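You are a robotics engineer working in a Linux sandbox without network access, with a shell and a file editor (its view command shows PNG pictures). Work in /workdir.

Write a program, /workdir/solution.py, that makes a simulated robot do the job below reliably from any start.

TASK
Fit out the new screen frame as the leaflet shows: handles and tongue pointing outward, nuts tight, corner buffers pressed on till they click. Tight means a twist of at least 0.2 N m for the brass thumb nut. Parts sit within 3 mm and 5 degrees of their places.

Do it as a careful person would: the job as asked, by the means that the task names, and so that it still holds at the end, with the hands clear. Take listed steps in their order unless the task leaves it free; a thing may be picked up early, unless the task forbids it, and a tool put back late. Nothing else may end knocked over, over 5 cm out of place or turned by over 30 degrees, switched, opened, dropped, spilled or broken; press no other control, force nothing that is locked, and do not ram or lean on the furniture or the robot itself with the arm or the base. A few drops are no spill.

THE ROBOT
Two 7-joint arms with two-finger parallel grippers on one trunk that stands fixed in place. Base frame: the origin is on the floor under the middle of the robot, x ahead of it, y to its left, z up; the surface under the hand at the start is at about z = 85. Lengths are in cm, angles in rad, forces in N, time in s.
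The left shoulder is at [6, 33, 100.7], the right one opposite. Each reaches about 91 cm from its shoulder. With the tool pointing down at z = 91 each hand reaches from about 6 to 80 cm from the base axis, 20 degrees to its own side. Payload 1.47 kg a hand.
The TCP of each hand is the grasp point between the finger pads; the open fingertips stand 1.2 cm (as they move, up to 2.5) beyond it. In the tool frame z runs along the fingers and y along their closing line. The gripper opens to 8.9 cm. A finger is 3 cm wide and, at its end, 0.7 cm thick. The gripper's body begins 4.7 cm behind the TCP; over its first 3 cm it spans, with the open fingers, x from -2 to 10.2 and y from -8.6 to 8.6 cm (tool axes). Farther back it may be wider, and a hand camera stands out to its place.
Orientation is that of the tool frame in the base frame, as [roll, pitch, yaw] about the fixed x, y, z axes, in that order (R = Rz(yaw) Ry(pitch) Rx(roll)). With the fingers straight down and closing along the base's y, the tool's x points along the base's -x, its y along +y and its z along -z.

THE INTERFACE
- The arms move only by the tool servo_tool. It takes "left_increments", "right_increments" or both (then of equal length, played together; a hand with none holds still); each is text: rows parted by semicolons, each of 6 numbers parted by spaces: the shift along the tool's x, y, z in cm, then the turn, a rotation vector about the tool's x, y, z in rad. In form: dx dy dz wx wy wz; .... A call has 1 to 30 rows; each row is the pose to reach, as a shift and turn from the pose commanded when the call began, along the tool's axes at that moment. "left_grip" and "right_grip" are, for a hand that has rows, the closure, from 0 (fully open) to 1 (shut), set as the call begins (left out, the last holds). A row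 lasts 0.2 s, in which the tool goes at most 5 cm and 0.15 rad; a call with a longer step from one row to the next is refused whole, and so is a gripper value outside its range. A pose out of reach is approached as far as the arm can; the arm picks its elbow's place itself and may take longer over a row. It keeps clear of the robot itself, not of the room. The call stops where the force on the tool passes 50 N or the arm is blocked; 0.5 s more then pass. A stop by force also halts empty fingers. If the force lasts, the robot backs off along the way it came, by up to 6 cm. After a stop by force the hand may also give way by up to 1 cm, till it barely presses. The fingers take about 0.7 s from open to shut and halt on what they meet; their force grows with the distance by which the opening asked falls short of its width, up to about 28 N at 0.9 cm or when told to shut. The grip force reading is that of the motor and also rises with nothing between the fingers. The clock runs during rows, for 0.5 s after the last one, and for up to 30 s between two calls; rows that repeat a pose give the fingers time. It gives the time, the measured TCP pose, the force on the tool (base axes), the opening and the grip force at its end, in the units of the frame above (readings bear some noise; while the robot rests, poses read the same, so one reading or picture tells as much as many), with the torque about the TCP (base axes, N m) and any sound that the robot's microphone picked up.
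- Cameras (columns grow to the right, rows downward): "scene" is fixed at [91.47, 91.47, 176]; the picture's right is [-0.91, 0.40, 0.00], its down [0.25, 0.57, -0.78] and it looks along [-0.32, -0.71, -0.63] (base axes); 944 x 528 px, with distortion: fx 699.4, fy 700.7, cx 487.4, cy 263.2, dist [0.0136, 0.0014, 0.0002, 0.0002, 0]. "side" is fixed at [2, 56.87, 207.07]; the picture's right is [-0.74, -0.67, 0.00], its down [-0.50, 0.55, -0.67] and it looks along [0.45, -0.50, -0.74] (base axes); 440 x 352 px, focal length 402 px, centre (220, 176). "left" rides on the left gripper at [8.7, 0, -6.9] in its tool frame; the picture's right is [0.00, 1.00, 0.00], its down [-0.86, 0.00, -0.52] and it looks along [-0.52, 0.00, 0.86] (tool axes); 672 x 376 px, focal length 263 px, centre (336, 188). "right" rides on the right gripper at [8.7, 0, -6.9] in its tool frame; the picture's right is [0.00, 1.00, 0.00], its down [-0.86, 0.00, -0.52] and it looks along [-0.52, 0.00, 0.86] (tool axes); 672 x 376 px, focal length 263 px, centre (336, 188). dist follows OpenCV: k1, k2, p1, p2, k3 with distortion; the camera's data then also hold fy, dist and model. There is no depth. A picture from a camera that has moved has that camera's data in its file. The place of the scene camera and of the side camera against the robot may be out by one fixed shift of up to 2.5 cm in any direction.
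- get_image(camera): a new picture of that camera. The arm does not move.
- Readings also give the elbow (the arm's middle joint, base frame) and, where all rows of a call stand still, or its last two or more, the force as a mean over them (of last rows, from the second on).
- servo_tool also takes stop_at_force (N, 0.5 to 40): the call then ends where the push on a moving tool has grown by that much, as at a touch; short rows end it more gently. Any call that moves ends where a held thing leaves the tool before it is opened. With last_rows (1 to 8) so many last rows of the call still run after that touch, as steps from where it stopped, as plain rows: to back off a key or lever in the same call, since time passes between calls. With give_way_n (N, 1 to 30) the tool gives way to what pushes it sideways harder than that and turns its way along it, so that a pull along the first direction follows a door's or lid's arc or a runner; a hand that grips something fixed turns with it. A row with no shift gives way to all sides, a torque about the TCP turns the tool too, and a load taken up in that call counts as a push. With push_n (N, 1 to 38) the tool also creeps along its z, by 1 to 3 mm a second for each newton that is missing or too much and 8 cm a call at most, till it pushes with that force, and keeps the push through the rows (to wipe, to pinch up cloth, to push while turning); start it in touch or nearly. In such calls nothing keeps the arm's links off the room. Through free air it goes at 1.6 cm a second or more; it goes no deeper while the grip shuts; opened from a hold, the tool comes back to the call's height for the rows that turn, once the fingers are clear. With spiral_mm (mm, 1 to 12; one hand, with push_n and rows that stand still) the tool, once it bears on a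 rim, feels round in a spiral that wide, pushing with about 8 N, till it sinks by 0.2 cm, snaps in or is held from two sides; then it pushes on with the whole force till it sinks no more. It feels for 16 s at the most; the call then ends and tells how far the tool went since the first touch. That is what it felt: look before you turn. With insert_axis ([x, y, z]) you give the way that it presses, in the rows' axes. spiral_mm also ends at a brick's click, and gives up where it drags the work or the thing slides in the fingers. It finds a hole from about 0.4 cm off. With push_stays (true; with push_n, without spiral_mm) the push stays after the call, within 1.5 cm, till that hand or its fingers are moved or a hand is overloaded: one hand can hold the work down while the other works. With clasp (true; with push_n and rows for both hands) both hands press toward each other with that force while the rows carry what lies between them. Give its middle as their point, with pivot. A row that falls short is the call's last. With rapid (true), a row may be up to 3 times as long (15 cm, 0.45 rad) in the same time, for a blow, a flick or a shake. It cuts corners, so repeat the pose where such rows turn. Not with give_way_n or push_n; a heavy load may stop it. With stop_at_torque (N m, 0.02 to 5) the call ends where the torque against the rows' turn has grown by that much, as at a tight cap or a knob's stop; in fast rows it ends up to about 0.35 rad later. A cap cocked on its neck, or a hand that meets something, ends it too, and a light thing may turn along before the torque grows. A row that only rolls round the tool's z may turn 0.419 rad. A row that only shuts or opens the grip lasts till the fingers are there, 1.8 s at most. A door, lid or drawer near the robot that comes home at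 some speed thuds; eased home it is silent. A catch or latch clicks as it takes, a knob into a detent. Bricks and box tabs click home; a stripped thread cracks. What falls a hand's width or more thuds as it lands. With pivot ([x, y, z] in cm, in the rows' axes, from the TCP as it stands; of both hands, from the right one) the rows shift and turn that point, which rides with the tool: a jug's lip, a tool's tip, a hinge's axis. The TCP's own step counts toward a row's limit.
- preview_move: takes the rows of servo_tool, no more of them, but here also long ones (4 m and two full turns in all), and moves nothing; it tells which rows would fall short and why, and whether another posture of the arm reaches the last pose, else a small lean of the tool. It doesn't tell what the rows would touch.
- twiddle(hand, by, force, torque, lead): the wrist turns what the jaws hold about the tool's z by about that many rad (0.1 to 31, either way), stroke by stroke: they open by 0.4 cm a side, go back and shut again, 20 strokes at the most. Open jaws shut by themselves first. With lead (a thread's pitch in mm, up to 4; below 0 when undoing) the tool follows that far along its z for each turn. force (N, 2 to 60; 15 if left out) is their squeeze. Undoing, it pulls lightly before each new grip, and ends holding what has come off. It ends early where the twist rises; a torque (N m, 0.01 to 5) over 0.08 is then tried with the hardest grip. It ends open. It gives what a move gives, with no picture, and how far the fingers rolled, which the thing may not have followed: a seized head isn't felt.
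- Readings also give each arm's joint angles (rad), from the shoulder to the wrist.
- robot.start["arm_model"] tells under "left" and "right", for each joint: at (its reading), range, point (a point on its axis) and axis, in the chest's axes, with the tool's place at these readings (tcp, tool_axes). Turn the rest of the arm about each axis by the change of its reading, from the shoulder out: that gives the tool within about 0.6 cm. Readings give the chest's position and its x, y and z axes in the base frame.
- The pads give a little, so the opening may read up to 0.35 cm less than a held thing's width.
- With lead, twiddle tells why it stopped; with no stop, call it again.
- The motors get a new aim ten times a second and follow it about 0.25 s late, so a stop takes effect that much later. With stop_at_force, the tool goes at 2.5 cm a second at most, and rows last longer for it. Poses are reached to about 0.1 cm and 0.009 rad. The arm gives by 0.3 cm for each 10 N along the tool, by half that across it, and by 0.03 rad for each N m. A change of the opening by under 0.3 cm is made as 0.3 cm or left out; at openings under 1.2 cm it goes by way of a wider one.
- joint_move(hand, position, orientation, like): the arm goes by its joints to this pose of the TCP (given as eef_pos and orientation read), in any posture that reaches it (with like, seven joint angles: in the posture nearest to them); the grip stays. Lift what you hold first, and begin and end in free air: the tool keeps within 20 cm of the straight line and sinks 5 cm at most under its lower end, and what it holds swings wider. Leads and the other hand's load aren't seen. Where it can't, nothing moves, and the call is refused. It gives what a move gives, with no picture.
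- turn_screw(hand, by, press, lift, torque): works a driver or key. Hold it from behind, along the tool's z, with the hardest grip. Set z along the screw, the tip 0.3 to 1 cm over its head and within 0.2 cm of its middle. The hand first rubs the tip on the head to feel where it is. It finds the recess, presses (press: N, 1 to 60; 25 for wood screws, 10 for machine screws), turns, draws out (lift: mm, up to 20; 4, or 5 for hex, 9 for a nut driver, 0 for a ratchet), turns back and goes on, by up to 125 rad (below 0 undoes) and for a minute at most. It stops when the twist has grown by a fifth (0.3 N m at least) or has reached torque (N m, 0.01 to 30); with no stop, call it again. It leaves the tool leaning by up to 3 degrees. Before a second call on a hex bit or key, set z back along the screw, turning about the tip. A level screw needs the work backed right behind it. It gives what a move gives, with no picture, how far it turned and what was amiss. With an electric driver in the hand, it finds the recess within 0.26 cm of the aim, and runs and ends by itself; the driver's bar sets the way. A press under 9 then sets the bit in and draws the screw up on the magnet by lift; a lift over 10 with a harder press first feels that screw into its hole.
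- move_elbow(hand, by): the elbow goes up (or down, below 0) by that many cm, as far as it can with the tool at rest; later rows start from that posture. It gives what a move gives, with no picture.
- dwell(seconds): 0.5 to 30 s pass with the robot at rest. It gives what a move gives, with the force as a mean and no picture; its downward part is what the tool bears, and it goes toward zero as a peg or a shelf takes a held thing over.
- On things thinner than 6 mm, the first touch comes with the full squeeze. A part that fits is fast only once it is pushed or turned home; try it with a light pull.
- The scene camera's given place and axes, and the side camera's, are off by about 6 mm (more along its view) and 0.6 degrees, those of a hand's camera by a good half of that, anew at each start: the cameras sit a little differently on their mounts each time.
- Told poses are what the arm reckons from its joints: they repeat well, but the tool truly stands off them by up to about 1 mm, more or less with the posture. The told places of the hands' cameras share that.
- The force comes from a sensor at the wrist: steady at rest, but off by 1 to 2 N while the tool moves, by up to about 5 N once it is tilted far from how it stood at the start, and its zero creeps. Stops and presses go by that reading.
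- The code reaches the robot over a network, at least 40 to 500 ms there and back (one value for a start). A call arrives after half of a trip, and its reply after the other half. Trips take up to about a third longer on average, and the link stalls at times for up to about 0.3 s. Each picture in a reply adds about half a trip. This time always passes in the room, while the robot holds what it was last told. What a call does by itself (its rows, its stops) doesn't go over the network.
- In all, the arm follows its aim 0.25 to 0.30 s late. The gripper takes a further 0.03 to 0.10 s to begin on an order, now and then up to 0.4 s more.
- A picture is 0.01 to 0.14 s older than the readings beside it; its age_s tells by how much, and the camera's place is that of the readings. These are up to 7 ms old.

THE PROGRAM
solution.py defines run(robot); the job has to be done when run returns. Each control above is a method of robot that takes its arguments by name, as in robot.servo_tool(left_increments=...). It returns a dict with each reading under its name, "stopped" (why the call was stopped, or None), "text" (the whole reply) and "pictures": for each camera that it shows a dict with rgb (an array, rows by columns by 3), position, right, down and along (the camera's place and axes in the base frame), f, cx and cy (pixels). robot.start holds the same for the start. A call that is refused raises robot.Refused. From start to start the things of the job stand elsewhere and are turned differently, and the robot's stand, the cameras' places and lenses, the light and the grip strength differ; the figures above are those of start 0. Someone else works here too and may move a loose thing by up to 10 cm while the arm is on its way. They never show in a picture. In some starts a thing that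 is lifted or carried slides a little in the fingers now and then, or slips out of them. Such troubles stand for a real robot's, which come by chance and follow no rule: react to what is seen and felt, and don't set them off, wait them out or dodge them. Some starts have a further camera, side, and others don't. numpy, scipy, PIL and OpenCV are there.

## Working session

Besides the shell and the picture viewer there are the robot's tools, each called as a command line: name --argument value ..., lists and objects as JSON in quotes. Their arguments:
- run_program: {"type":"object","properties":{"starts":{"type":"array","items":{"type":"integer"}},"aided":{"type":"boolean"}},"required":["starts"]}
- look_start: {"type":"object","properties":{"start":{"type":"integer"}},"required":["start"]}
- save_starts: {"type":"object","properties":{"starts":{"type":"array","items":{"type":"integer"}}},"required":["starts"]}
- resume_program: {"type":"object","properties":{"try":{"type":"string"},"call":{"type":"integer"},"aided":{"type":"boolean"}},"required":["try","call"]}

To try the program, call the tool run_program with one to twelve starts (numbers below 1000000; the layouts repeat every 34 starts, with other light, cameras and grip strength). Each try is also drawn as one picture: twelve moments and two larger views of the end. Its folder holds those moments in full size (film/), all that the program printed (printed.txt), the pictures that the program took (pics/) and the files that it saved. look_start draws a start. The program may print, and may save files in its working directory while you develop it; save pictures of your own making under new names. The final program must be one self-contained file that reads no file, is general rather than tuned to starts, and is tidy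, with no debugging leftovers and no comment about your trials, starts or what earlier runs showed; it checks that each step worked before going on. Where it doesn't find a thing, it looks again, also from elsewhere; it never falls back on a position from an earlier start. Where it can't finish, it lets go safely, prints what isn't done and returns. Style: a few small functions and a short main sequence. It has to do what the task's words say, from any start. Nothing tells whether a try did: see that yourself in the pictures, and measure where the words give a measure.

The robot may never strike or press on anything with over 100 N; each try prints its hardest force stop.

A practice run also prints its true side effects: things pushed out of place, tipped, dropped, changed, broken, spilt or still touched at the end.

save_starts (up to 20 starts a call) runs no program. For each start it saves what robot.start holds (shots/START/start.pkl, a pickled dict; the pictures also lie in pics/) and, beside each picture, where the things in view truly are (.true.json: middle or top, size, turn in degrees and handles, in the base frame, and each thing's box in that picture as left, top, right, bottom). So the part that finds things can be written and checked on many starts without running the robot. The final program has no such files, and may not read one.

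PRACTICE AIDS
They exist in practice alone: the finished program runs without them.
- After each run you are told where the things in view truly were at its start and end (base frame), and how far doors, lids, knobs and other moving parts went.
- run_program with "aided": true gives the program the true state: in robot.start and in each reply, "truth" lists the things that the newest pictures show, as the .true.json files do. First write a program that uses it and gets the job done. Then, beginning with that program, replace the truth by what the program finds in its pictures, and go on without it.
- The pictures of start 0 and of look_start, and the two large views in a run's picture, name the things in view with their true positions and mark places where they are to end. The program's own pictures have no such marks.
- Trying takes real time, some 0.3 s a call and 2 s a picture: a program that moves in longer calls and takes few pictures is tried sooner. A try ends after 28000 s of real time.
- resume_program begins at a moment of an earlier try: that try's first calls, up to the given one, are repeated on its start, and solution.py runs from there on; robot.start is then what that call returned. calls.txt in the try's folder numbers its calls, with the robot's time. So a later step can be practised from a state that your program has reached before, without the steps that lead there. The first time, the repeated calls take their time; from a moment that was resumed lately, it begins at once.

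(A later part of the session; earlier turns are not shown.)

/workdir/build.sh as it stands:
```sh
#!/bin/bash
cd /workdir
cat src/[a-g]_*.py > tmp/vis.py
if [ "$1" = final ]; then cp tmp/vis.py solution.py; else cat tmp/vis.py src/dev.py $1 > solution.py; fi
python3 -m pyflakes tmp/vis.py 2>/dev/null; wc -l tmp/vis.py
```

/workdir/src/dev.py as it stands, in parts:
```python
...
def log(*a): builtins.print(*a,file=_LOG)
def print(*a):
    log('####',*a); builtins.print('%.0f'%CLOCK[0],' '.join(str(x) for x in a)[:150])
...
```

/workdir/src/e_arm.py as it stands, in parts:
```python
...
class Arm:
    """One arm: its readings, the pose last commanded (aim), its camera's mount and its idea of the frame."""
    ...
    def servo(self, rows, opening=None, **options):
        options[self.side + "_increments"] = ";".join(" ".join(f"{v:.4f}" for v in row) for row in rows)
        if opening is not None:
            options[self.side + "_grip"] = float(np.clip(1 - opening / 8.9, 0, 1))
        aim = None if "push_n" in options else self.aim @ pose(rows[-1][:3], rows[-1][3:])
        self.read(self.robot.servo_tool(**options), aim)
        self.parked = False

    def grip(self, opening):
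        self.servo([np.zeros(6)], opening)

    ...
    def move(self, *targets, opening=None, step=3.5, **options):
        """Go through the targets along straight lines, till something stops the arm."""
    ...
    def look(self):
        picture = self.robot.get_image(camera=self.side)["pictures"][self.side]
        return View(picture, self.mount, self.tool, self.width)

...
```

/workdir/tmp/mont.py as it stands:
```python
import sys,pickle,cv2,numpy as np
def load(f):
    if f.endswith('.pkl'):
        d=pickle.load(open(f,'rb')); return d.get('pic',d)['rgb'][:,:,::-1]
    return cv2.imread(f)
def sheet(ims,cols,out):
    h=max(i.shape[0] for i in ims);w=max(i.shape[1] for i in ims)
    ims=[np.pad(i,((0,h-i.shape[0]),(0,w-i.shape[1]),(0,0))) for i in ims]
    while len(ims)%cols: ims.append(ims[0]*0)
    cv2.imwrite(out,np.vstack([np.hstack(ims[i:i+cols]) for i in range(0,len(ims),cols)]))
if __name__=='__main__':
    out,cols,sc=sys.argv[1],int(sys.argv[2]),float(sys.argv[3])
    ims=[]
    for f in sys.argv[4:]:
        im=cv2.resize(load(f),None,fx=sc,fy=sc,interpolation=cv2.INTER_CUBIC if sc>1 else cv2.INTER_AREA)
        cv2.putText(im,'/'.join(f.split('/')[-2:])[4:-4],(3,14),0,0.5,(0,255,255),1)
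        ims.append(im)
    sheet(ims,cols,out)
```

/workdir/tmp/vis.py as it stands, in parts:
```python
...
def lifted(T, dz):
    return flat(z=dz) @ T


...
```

```bash
cd /workdir; grep -B14 -A16 "#### Trying again: the handle has" runs/017_start14/log.txt | cut -c1-190; echo ....;  grep -B12 -A22 "#### Trying again: stopped" runs/017_start14/log.txt | cut -c1-190; echo; awk '/== plan buffer/{c++} c==1' runs/017_start14/log.txt | cut -c1-210 | tail -20
```

```text
  82.3 r park<use                 p [ 40.01 -39.99 110.95] e [ 0.01  0.01 -0.05] r 0.004 f [-0.6 -0.4 -0.2] mz 0.02 w 0.00 q3 -0.0 q7 -0.0  
  84.1 r park<use                 p [ 40.01 -40.   110.96] e [ 0.01  0.   -0.04] r 0.004 f [-0.4 -0.3 -0.1] mz 0.02 w 0.00 q3 -0.0 q7 -0.0  
  88.0 l grasp<install            p [74.05 34.65 95.43] e [0.01 0.07 0.19] r 0.005 f [-0.4  0.  -0.2] mz 0.00 w 4.77 q3 0.1 q7 0.0  
   [v012_l_grasp]
      locate handle q 0.98 [74.02 34.57 86.95] d [-0.04 -0.05 -0.05] [-0.01   0.006  0.002] truth [74.0, 32.5, 87.6] yaw -90.0 tilt 0
  92.8 l grasp<install            p [74.01 34.52 89.67] e [-0.02 -0.03  0.04] r 0.004 f [-0.2  0.1  0.3] mz 0.00 w 4.77 q3 0.1 q7 0.0  
   [v013_l_grasp]
      locate handle q 0.95 [73.98 34.52 86.94] d [-0.05 -0.05 -0.04] [-0.002  0.011 -0.002] truth [74.0, 32.5, 87.6] yaw -90.0 tilt 0
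  94.7 l grip<grasp               p [74.02 34.52 89.63] e [-0.01 -0.03  0.  ] r 0.004 f [-0.4  0.1  0.4] mz 0.00 w 3.18 q3 0.1 q7 0.0  
  96.3 l carry<fit_part           p [74.02 34.53 95.19] e [-0.01 -0.02 -0.05] r 0.004 f [-0.2  0.1 -1. ] mz 0.00 w 3.18 q3 0.1 q7 0.0  
 101.4 l carry<fit_part           p [68.   14.17 95.18] e [ 0.02 -0.03 -0.06] r 0.003 f [ 0.   0.1 -0.7] mz 0.00 w 3.18 q3 0.6 q7 -2.4  
 102.6 l carry<fit_part           p [67.35 12.23 95.24] e [-0.05 -0.03 -0.  ] r 0.005 f [-0.1 -0.1 -1. ] mz 0.00 w 3.18 q3 0.6 q7 -2.6  
   [v014_l_align]
      locate handle NONE q 0.41 [67.36 12.23 92.58]
#### Trying again: the handle has shifted in the fingers
 105.0 l carry<put_down           p [67.36 12.26 95.26] e [-0.04 -0.    0.02] r 0.002 f [-0.1  0.  -0.7] mz 0.01 w 3.18 q3 0.6 q7 -2.6  
 110.0 l carry<put_down           p [58.25 28.47 95.23] e [-0.06  0.01 -0.01] r 0.003 f [-0.2 -0.3 -0.4] mz 0.01 w 3.18 q3 0.2 q7 -0.1  
 111.3 l carry<put_down           p [57.38 30.02 95.24] e [-0.07  0.02 -0.  ] r 0.003 f [-0.1  0.  -0.7] mz 0.01 w 3.18 q3 0.2 q7 0.1  
 115.4 l put_down<recover         p [57.48 29.99 89.54] e [ 0.03 -0.01  1.  ] r 0.005 f [-0.1  0.3  0.2] mz 0.00 w 3.18 q3 0.2 q7 0.1 stopped in row 16 (left hand): the force on the tool cha
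 116.7 l grip<release             p [57.48 29.99 89.54] e [0. 0. 0.] r 0.000 f [-0.2 -0.1  0.1] mz 0.01 w 4.81 q3 0.2 q7 0.1  
 118.6 l release<put_down         p [57.42 29.99 95.58] e [-0.06 -0.   -0.  ] r 0.000 f [-0.1  0.  -0.5] mz 0.00 w 4.81 q3 0.2 q7 0.1  
== plan handle left cost 3.4 lean 5 [57.5 30.  86.9] tw 0.1 -> [67.5 12.3 88.6] tw -2.8 cpu 0.1
 119.9 l grasp<install            p [57.62 30.   95.42] e [-0.07  0.01  0.06] r 0.007 f [-0.1  0.  -0.2] mz 0.00 w 4.81 q3 0.2 q7 0.1  
   [v015_l_grasp]
      locate handle q 0.94 [57.49 30.04 86.17] d [ 0.    0.05 -0.72] [-0.001  0.021  0.005] truth [57.5, 28.0, 86.8] yaw -90.0 tilt 0
 124.2 l grasp<install            p [57.66 30.05 88.94] e [-0.04  0.03 -0.01] r 0.006 f [-0.1 -0.1  0. ] mz 0.00 w 4.81 q3 0.2 q7 0.1  
   [v016_l_grasp]
      locate handle q 0.94 [57.43 30.03 86.13] d [-0.06 -0.01 -0.04] [-0.002  0.011 -0.001] truth [57.5, 28.0, 86.8] yaw -90.0 tilt 0
 126.0 l grip<grasp               p [57.67 30.05 88.99] e [-0.03  0.03  0.04] r 0.005 f [-0.1  0.   0. ] mz 0.01 w 3.18 q3 0.2 q7 0.1  
 127.8 l carry<fit_part           p [57.61 30.05 95.39] e [-0.09  0.03  0.03] r 0.005 f [ 0.1  0.  -0.8] mz 0.00 w 3.18 q3 0.2 q7 0.1  
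 132.9 l carry<fit_part           p [66.14 14.61 95.43] e [0.06 0.07 0.07] r 0.010 f [-0.1 -0.2 -0.7] mz 0.01 w 3.18 q3 0.6 q7 -2.2  
....
   [v026_r_fit_part]
      frame 15 [67.442  0.971 86.351  0.003] d [-0.034 -0.017  0.001 -0.002]
      locate tongue q 0.97 [58.15  0.98 88.53] d [ 0.    0.04 -0.02] [ 0.007 -0.022  0.001] truth [56.0, 1.1, 89.2] yaw 180.0 tilt 0
== plan nut right cost 2.8 lean 0 [ 67. -31.  86.] tw -0.0 -> [ 67.5 -10.3  89.8] tw -0.1 cpu 0.2
 221.8 r grasp<install            p [ 67.13 -30.87  95.45] e [0.13 0.15 0.01] r 0.002 f [-0.2 -0.2 -0.3] mz 0.00 w 4.14 q3 0.0 q7 0.0  
   [v027_r_grasp]
      locate nut q 1.00 [ 66.85 -31.04  86.04] d [-0.15 -0.02  0.05] [ 0.001 -0.001 -0.   ] truth [67.0, -31.0, 87.0] yaw -90.0 tilt 0
 226.8 r grasp<install            p [ 67.08 -30.98  89.06] e [0.17 0.06 0.03] r 0.004 f [-0.3 -0.4 -0.2] mz 0.01 w 4.14 q3 0.0 q7 0.0  
   [v028_r_grasp]
      locate nut q 0.96 [ 66.89 -31.1   86.17] d [-0.03 -0.06  0.02] [ 0.    -0.003 -0.   ] truth [67.0, -31.0, 87.0] yaw -90.0 tilt 0
 229.2 r grip<grasp               p [ 67.08 -30.96  89.06] e [0.17 0.08 0.03] r 0.004 f [-0.3 -0.4 -0.1] mz 0.02 w 2.66 q3 0.0 q7 0.0  
 230.9 r carry<fit_part           p [ 67.06 -30.97  94.44] e [ 0.15  0.07 -1.  ] r 0.004 f [-0.2 -0.2 -0.7] mz 0.02 w 0.00 q3 0.0 q7 0.0 stopped in row 5 (right hand): the held thing left th
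#### Trying again: stopped in row 5 (right hand): the held thing left the tool; the commanded pose is now the measured one
 232.1 r grip<release             p [ 67.07 -30.97  94.48] e [0.01 0.   0.04] r 0.000 f [-0.3 -0.1 -0.3] mz 0.03 w 1.00 q3 0.0 q7 0.0  
 233.2 r release<recover          p [ 67.02 -30.97  95.49] e [-0.04  0.   -0.06] r 0.000 f [-0.3  0.  -1.1] mz 0.01 w 1.00 q3 0.0 q7 0.0  
 235.2 r look_at<search           p [ 59.57 -25.37 104.78] e [-0.06  0.04  0.  ] r 0.003 f [-0.3 -0.1 -0.8] mz 0.02 w 0.00 q3 0.1 q7 -0.0  
   [v029_r_look_at]
      locate nut q 1.00 [ 66.96 -25.02  85.83] d [ 0.11 -0.01 -0.32] [-0.    -0.004  0.   ] truth [67.0, -25.0, 87.0] yaw -90.0 tilt 0
      locate nut q 0.95 [ 66.9  -18.93  85.91] d [ 0.08  0.08 -0.24] [ 0.002 -0.002 -0.   ] truth [67.0, -19.0, 87.0] yaw -90.0 tilt 0
      locate nut q 0.96 [ 66.82 -30.82  85.99] d [-0.06 -0.05 -0.16] [ 0. -0. -0.] truth [66.8, -30.8, 87.0] yaw -89.0 tilt 0
== plan nut right cost 2.8 lean 0 [ 66.8 -30.8  86. ] tw -0.0 -> [ 67.5 -10.3  89.8] tw -0.1 cpu 0.1
 238.0 r grasp<install            p [ 66.78 -30.85  95.56] e [-0.03 -0.03  0.12] r 0.004 f [ 0.   0.1 -0.7] mz 0.01 w 4.14 q3 0.0 q7 0.0  
   [v030_r_grasp]
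      locate nut q 1.00 [ 66.7  -30.78  86.06] d [-0.11  0.04  0.08] [ 0.    -0.002 -0.   ] truth [66.8, -30.8, 87.0] yaw -89.0 tilt 0
 242.2 r grasp<install            p [ 66.7  -30.76  89.01] e [-0.04  0.02 -0.02] r 0.001 f [-0.2 -0.2 -0.2] mz 0.01 w 4.14 q3 0.0 q7 0.0  
   [v031_r_grasp]
      locate nut q 0.88 [ 66.76 -30.83  86.17] d [ 0.01 -0.05  0.02] [-0.004 -0.004  0.   ] truth [66.8, -30.8, 87.0] yaw -89.0 tilt 0
 244.1 r grip<grasp               p [ 66.7  -30.77  89.06] e [-0.04  0.01  0.03] r 0.002 f [-0.2 -0.4 -0.3] mz 0.01 w 2.66 q3 0.0 q7 0.0  
 246.0 r carry<fit_part           p [ 66.71 -30.77  95.46] e [-0.03  0.01  0.02] r 0.001 f [-0.2  0.  -1. ] mz 0.02 w 2.66 q3 0.0 q7 0.0  
 248.8 r carry<fit_part           p [ 67.51 -10.4   95.35] e [-0.02 -0.09 -0.09] r 0.002 f [-0.5  0.3 -1.2] mz 0.02 w 2.66 q3 0.1 q7 0.1  
   [v032_r_align]
      locate nut q 0.91 [ 67.56 -10.4   92.45] d [ 0.05 -0.   -0.01] [ 0.002 -0.004  0.   ] truth [67.6, -10.4, 93.3] yaw -74.0 tilt 1
      frame 20 [67.373  0.983 86.446  0.003] d [-0.103 -0.004  0.096 -0.001]
 251.3 r lower<screw_nut          p [ 67.39 -10.19  94.96] e [0.01 0.03 0.02] r 0.002 f [-0.4 -0.1 -1.1] mz 0.02 w 2.66 q3 0.1 q7 0.1  
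 254.0 r lower<screw_nut          p [ 67.41 -10.35  93.25] e [ 0.03 -0.13  0.72] r 0.003 f [ 1.3 -2.1 -0.3] mz -0.01 w 2.66 q3 0.1 q7 0.1 stopped in row 10 (right hand): the force on the too

   [v045_l_grasp]
      locate buffer q 1.00 [60.93 34.51 86.18] d [-0.01 -0.03  0.04] [ 0.    -0.006 -0.   ] truth [60.9, 34.5, 87.8] yaw -90.0 tilt 0
 632.2 l grip<grasp               p [60.11 34.55 89.99] e [ 0.05  0.01 -0.  ] r 0.005 f [-0.2  0.  -0.3] mz 0.02 w 2.29 q3 0.1 q7 -0.0  
 634.1 l carry<fit_part           p [60.08 34.52 96.36] e [ 0.02 -0.02 -0.03] r 0.005 f [-0.1 -0.2 -0.5] mz 0.03 w 2.29 q3 0.1 q7 -0.0  
 637.4 l carry<fit_part           p [75.92 12.59 96.4 ] e [-0.06 -0.02  0.  ] r 0.003 f [-0.2 -0.1 -0.6] mz 0.02 w 2.29 q3 0.2 q7 0.1  
   [v046_l_align]
      locate buffer q 1.00 [76.62 12.43 92.51] d [-0.12  0.06 -0.03] [ 0.001 -0.008  0.   ] truth [76.7, 12.4, 94.3] yaw -105.0 tilt 1
      frame 14 [67.515  1.024 86.299  0.005] d [-0.034 -0.037 -0.041  0.001]
 639.0 l lower<press_buffer       p [76.12 12.51 95.97] e [-0.01 -0.04  0.07] r 0.003 f [ 0.  -0.1 -0.2] mz 0.03 w 2.29 q3 0.2 q7 0.1  
 643.7 l lower<press_buffer       p [76.13 12.52 92.54] e [ 0.   -0.03  0.46] r 0.006 f [-0.4 -0.2  2. ] mz 0.03 w 2.37 q3 0.1 q7 0.1 stopped in row 16 (left hand): the force on the tool changed by as much as w
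 645.3 l press_buffer<fit_part    p [76.14 12.51 92.45] e [-0.11  0.02  0.64] r 0.004 f [-5.5  0.8  8.7] mz 0.04 w 2.37 q3 0.1 q7 0.1  
 646.6 l press_buffer<fit_part    p [76.15 12.51 92.44] e [-0.14  0.03  0.86] r 0.005 f [-7.7  1.4 11.8] mz 0.04 w 2.37 q3 0.1 q7 0.1  
 647.8 l press_buffer<fit_part    p [76.18 12.5  92.44] e [-0.15  0.03  1.08] r 0.005 f [-10.2   2.7  14.1] mz 0.05 w 2.37 q3 0.1 q7 0.1  
 648.9 l press_buffer<fit_part    p [76.12 12.52 92.48] e [-0.01  0.   -0.06] r 0.004 f [ 2.6 -1.3  0.7] mz 0.04 w 2.37 q3 0.1 q7 0.1  
#### Trying again: the buffer has not clicked
 650.2 l grip<release             p [76.08 12.53 92.38] e [-0.05  0.01 -0.16] r 0.008 f [-0.2 -0.1 -0.4] mz 0.03 w 3.33 q3 0.1 q7 0.1  
 651.4 l release<recover          p [76.1  12.52 95.31] e [-0.03 -0.   -0.19] r 0.008 f [-0.2  0.  -0.5] mz 0.02 w 3.33 q3 0.1 q7 0.1  
 654.4 l look_at<search           p [ 59.43  27.06 104.69] e [ 0.04 -0.07 -0.04] r 0.005 f [ 0.  -0.3 -0.4] mz 0.04 w 0.00 q3 0.1 q7 -0.0  
   [v047_l_look_at]
      locate buffer q 0.87 [77.66 11.51 86.99] d [-0.31  0.44  0.89] [ 0.008 -0.007  0.   ] truth [76.8, 12.3, 90.3] yaw -104.0 tilt 0
```

```bash
cd /workdir; python3 tmp/mont.py tmp/a.png 2 1 runs/017_start14/v013* runs/017_start14/v014* runs/017_start14/v017* runs/017_start13/v014*; python3 - <<'E'
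import pickle
for f in ('v013_l_grasp','v014_l_align'):
    d=pickle.load(open(f'/workdir/runs/017_start14/{f}.pkl','rb'))
    print([t for t in d['truth'] if 'handle' in t['name']][0])
E
grep -h "locate.*truth" runs/017_start1[34]/log.txt | awk '{print $2,$4}' | sort | uniq -c | awk '{printf "%s %s x%s; ",$2,$3,$1}'; grep -A14 "v016_l_grasp" runs/017_start14/log.txt | tail -9| cut -c1-170; grep -h "lower<" runs/017_start1[34]/log.txt | grep "first touch" | cut -c1-190 | head -5; grep -i -B1 -A3 refus runs/009_start3/printed.txt | head; head -3 runs/009_start3/printed.txt | cut -c1-250
```

```text
{'name': 'screen handle', 'centre': [74.0, 32.5, 87.6], 'size': [7.2, 10.0, 1.2], 'yaw': -90.0, 'tilt': 0, 'foot_top_z': [87.0, 88.2]}
{'name': 'screen handle', 'centre': [67.4, 14.2, 92.5], 'size': [7.2, 10.0, 1.2], 'yaw': 90.0, 'tilt': 0, 'foot_top_z': [91.9, 93.1]}
buffer 0.72 x3; buffer 0.76 x2; buffer 0.80 x3; buffer 0.84 x1; buffer 0.87 x1; buffer 0.92 x3; buffer 1.00 x42; handle 0.81 x1; handle 0.88 x1; handle 0.90 x1; handle 0.91 x1; handle 0.92 x1; handle 0.93 x1; handle 0.94 x9; handle 0.95 x3; handle 0.96 x2; handle 0.97 x1; handle 0.98 x1; nut 0.88 x4; nut 0.89 x1; nut 0.90 x1; nut 0.91 x1; nut 0.93 x4; nut 0.95 x2; nut 0.96 x5; nut 0.98 x7; nut 1.00 x14; tongue 0.93 x1; tongue 0.95 x1; tongue 0.96 x1; tongue 0.97 x1; tongue 0.98 x2; tongue 0.99 x1; tongue 1.00 x3;    [v017_l_align]
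      locate handle q 0.92 [67.57 12.37 92.58] d [ 0.05  0.02 -0.07] [-0.004  0.011  0.003] truth [67.5, 14.4, 93.2] yaw 90.0 tilt 0
      frame 18 [67.577  0.978 86.369  0.003] d [ 0.05  -0.052 -0.016 -0.   ]
 136.1 l lower<seat_plate         p [67.28 12.24 94.9 ] e [0.01 0.03 0.04] r 0.003 f [ 0.1 -0.4 -0.8] mz 0.00 w 3.18 q3 0.6 q7 -2.6  
 140.2 l lower<seat_plate         p [67.34 12.29 91.37] e [0.07 0.08 0.32] r 0.004 f [-1.4  0.6  3.9] mz 0.01 w 3.18 q3 0.6 q7 -2.6  
 141.8 l grip<release             p [67.33 12.3  91.36] e [0.06 0.09 0.31] r 0.005 f [ 0.  -0.2 -0.3] mz 0.00 w 4.81 q3 0.6 q7 -2.6  
 143.5 l release<fit_part         p [67.29 12.29 95.58] e [0.02 0.08 0.01] r 0.005 f [-0.1  0.  -0.5] mz 0.00 w 4.81 q3 0.6 q7 -2.6  
   [v018_l_fit_part]
      frame 17 [67.574  1.007 86.362  0.003] d [-0.003  0.03  -0.007 -0.   ]
 189.9 r lower<seat_plate         p [57.74  0.91 90.64] e  r 0.000 f [-0.3  0.3 -2.4] mz 0.04 w 8.01 q3 0.1 q7 0.9 stopped in row 2 (right hand): it sank and bears again, or is held from two
 691.8 r lower<press_buffer       p [ 75.72 -11.46  95.69] e  r 0.000 f [1.6 1.7 6.6] mz 0.01 w 2.28 q3 0.3 q7 -0.7  {'the right tool went since the first touch': [-0.17, -0.2, -0.08]}
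 739.0 r lower<press_buffer       p [ 75.87 -11.23  95.64] e  r 0.000 f [1.8 0.9 6.8] mz 0.02 w 2.28 q3 0.3 q7 -0.7  {'the right tool went since the first touch': [-0.14, -0.19, -0.08]}
 785.6 r lower<press_buffer       p [ 76.03 -10.89  95.7 ] e  r 0.000 f [-1.  -3.3  7.2] mz 0.04 w 2.28 q3 0.3 q7 -0.6  {'the right tool went since the first touch': [0.05, 0.18, -0.08]}
 832.6 r lower<press_buffer       p [ 75.76 -11.19  95.67] e  r 0.000 f [ 1.1 -1.6  6.8] mz 0.01 w 2.28 q3 0.2 q7 -0.7  {'the right tool went since the first touch': [-0.18, -0.06, -0.08]}
 > left [67.88 12.35 91.32] f [-2.9  1.8 14.2] m [0.04, 0.4, 0.01] w 3.19 27.3 {'stopped': None, 'time_s': 34.6}
   real 10.0
   T h5 screen handle [74.0, 32.5, 87.6] -90.0 0
```

View /workdir/tmp/a.png

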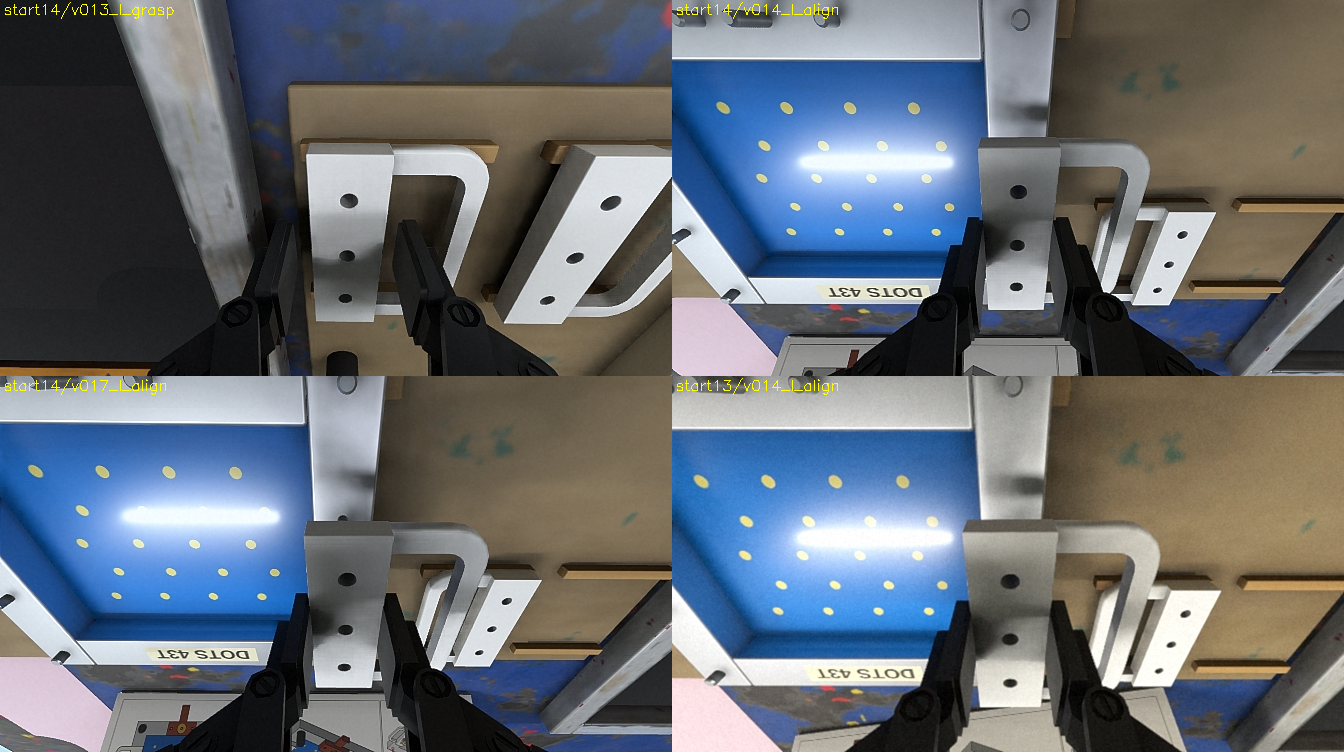

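```bash
cd /workdir; grep -n "644.4\|643.7" runs/017_start1[34]/calls.txt; grep -h -A9 "v02[2-5]_r_align" runs/017_start1[34]/log.txt | grep -v "release\|\[v0" | cut -c1-230
cat > tmp/x.py <<'E'
def run(robot):
    arm=Arm(robot,'right')
    log('keys',[k for k in robot.start])
    for n in (10,16,22,28):
        arm.servo([np.zeros(6)]*6,push_n=n,give_way_n=2,insert_axis=(-arm.tool[2,:3]).tolist())
        log(arm.tool[:3,:3].round(3).tolist())
        if 'snap' in arm.heard: break
    arm.grip(3.9); arm.move(lifted(arm.aim,3)); v=arm.look(); log([t for t in v.truth if 'buffer' in t['name']])
E
./build.sh tmp/x.py
```

```text
runs/017_start13/calls.txt:268:268 644.4 s servo_tool
runs/017_start14/calls.txt:277:277 643.7 s servo_tool
      locate tongue q 0.96 [58.14  1.03 92.62] d [-0.13  0.08  0.  ] [-0.    -0.008 -0.002] truth [56.0, 1.0, 93.3] yaw 180.0 tilt 0
      frame 16 [67.497  1.075 86.374  0.005] d [0.005 0.059 0.01  0.   ]
 170.8 r lower<seat_plate         p [57.69  1.12 94.24] e [-0.02  0.06  0.01] r 0.005 f [-0.2 -0.4 -2.8] mz 0.04 w 8.01 q3 0.1 q7 0.9  
 174.6 r lower<seat_plate         p [57.74  1.06 91.58] e [0.03 0.   1.2 ] r 0.005 f [-1.1 -0.6 -3. ] mz 0.06 w 8.01 q3 0.1 q7 0.9 stopped in row 14 (right hand): the force on the tool changed by as much as was asked; the commande
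 189.9 r lower<seat_plate         p [57.74  0.91 90.64] e  r 0.000 f [-0.3  0.3 -2.4] mz 0.04 w 8.01 q3 0.1 q7 0.9 stopped in row 2 (right hand): it sank and bears again, or is held from two sides; the commanded pose is now t {'th
      frame 16 [67.489  0.969 86.379  0.01 ] d [-0.008 -0.106  0.005  0.004]
--
      locate tongue q 0.98 [58.13  1.03 92.61] d [ 0.05 -0.   -0.01] [-0.003 -0.006  0.006] truth [56.0, 1.1, 93.2] yaw -180.0 tilt 0
      frame 15 [67.476  0.988 86.35   0.005] d [ 0.011  0.023 -0.03  -0.001]
 194.9 r lower<seat_plate         p [57.64  0.95 94.31] e [-0.04  0.03  0.07] r 0.002 f [-0.1  0.  -3.4] mz 0.01 w 7.99 q3 0.1 q7 0.9  
 198.5 r lower<seat_plate         p [57.64  0.99 91.63] e [-0.04  0.07  1.25] r 0.003 f [-1.2 -0.6 -3.5] mz 0.02 w 7.99 q3 0.1 q7 0.9 stopped in row 14 (right hand): the force on the tool changed by as much as was asked; the comma
 214.5 r lower<seat_plate         p [57.67  0.97 90.56] e  r 0.000 f [ 0.8  0.9 -0.1] mz -0.01 w 7.99 q3 0.1 q7 0.9 stopped in row 2 (right hand): it sank and bears again, or is held from two sides; the commanded pose is now t {'t
      frame 15 [67.442  0.971 86.351  0.003] d [-0.034 -0.017  0.001 -0.002]
745 tmp/vis.py
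```

resume_program --try "runs/017_start13" --call 268 --aided true

```text
start 13: the program ran to its end; ended at 655 s after 6 calls; force stops 0; side effects: none; picture: runs/018_start13/film.png
truly, at the start (base frame, cm): screen handle middle [74.0, 32.5, 87.6], turned -90.0 degrees; screen handle middle [74.0, 22.2, 87.6], turned -90.0 degrees; register tongue middle [75.8, -25.0, 86.8], turned 180.0 degrees; brass thumb nut middle [67.0, -19.0, 87.0], turned -90.0 degrees; brass thumb nut middle [67.0, -25.0, 87.0], turned -90.0 degrees; brass thumb nut middle [67.0, -31.0, 87.0], turned -90.0 degrees; corner buffer middle [61.0, 34.5, 87.8], turned -90.0 degrees; corner buffer middle [61.0, -19.0, 87.8], turned -90.0 degrees; corner buffer middle [61.0, -25.0, 87.8], turned -90.0 degrees; corner buffer middle [61.0, -31.0, 87.8], turned -90.0 degrees; front panel of the first station middle [42.7, -68.2, 85.0], its own corners [[38.8, -52.5, 85.0], [38.4, -82.5, 85.0], [49.0, -84.9, 85.0], [50.2, -53.1, 85.0]], 100% lying open; first near register stop middle [19.2, -69.6, 84.3], slid to 0.0 (shut -4.0, open 4.0); middle panel of the first station middle [58.9, -69.7, 85.0], its own corners [[55.0, -54.2, 85.0], [54.7, -84.0, 85.0], [65.1, -86.0, 85.0], [66.4, -55.0, 85.0]], 100% lying open
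truly, at the end (base frame, cm): screen handle middle [67.5, 14.3, 89.2], turned 90.0 degrees; screen handle middle [67.6, -12.4, 89.2], turned -90.0 degrees; register tongue middle [56.1, 0.8, 89.2], turned -180.0 degrees; brass thumb nut middle [67.5, 12.2, 90.6], turned -149.0 degrees; brass thumb nut middle [58.2, 0.9, 90.6], turned -87.0 degrees; brass thumb nut middle [67.5, -10.4, 90.6], turned -100.0 degrees; corner buffer middle [76.8, 12.2, 90.2], turned -105.0 degrees; corner buffer middle [76.8, -10.4, 90.2], turned -90.0 degrees; corner buffer middle [61.0, -25.0, 87.8], turned -90.0 degrees; corner buffer middle [61.0, -31.0, 87.8], turned -90.0 degrees; new screen frame middle [67.5, 0.9, 88.3], turned -90.0 degrees; screen parts board middle [65.0, 1.0, 86.0], turned -90.0 degrees; fabric panel middle [97.0, -24.2, 85.0], its own corners [[82.7, -28.9, 85.0], [111.5, -27.9, 85.0], [111.2, -16.9, 85.0], [82.3, -17.9, 85.0]], 100% lying open; screen leaflet middle [97.3, 9.4, 98.3], turned -77.0 degrees; small squeegee middle [53.7, 57.0, 88.4], turned -90.0 degrees; sample screen middle [72.5, 57.0, 86.3], turned -90.0 degrees
truly, parts that move: first near register stop slides from -40 (shut) to 40 (open) mm: 0 at the start, 0 to 0 on the way, 0 at the end
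```

```bash
cd /workdir; cat runs/018_start13/log.txt | cut -c1-330; grep -h "first touch" runs/017_start1[34]/log.txt | grep seat_plate | sed 's/.*{/{/'
```

```text
 644.4 r __init__<run             p [ 75.95 -10.52  92.58] e  r 0.000 f [-0.9 -0.7  2.6] mz 0.05 w 2.37 q3 0.2 q7 0.1  
keys ['stopped', 'text', 'time_s', 'left_eef_pos', 'left_orientation', 'left_wrist_force', 'left_moment', 'left_grip_width', 'left_grasp_force', 'left_joint angles', 'left_elbow', 'right_eef_pos', 'right_orientation', 'right_wrist_force', 'right_moment', 'right_grip_width', 'right_grasp_force', 'right_joint angles', 'right_elbow
 646.6 r run<<module>             p [ 75.95 -10.51  92.56] e  r 0.000 f [-2.6 -1.7  9.6] mz 0.05 w 2.37 q3 0.2 q7 0.1  
[[0.902, 0.262, 0.344], [0.245, -0.965, 0.094], [0.357, -0.0, -0.934]]
 648.8 r run<<module>             p [ 75.92 -10.52  92.53] e  r 0.000 f [-0.9 -1.  13.9] mz 0.06 w 2.37 q3 0.2 q7 0.1  
[[0.897, 0.262, 0.355], [0.244, -0.965, 0.096], [0.368, 0.0, -0.93]]
 651.0 r run<<module>             p [ 75.89 -10.55  92.41] e  r 0.000 f [-2.7 -1.2 21.7] mz 0.02 w 2.37 q3 0.2 q7 0.1  {'heard': 'snap'}
[[0.893, 0.262, 0.365], [0.242, -0.965, 0.099], [0.378, 0.0, -0.926]]
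 652.9 r grip<run                 p [ 75.88 -10.54  92.29] e [-0.01  0.01 -0.12] r 0.000 f [-0.4 -0.7 -0.6] mz 0.05 w 3.93 q3 0.2 q7 0.1  
 654.0 r run<<module>             p [ 75.6  -10.65  92.98] e [-0.29 -0.1  -2.43] r 0.037 f [-0.4 -1.  -1. ] mz 0.06 w 3.93 q3 0.2 q7 0.1  
   [v001_r_run]
[{'name': 'corner buffer', 'centre': [76.8, 12.2, 90.2], 'size': [2.4, 2.4, 3.2], 'yaw': -105.0, 'tilt': 0, 'foot_top_z': [88.6, 91.8]}, {'name': 'corner buffer', 'centre': [76.8, -10.4, 90.2], 'size': [2.4, 2.4, 3.2], 'yaw': -90.0, 'tilt': 0, 'foot_top_z': [88.6, 91.8]}, {'name': 'corner buffer', 'centre': [61.0, -25.0, 87.8], 
{'the right tool went since the first touch': [-0.02, -0.2, -0.09]}
{'the right tool went since the first touch': [-0.01, 0.0, -0.2]}
```

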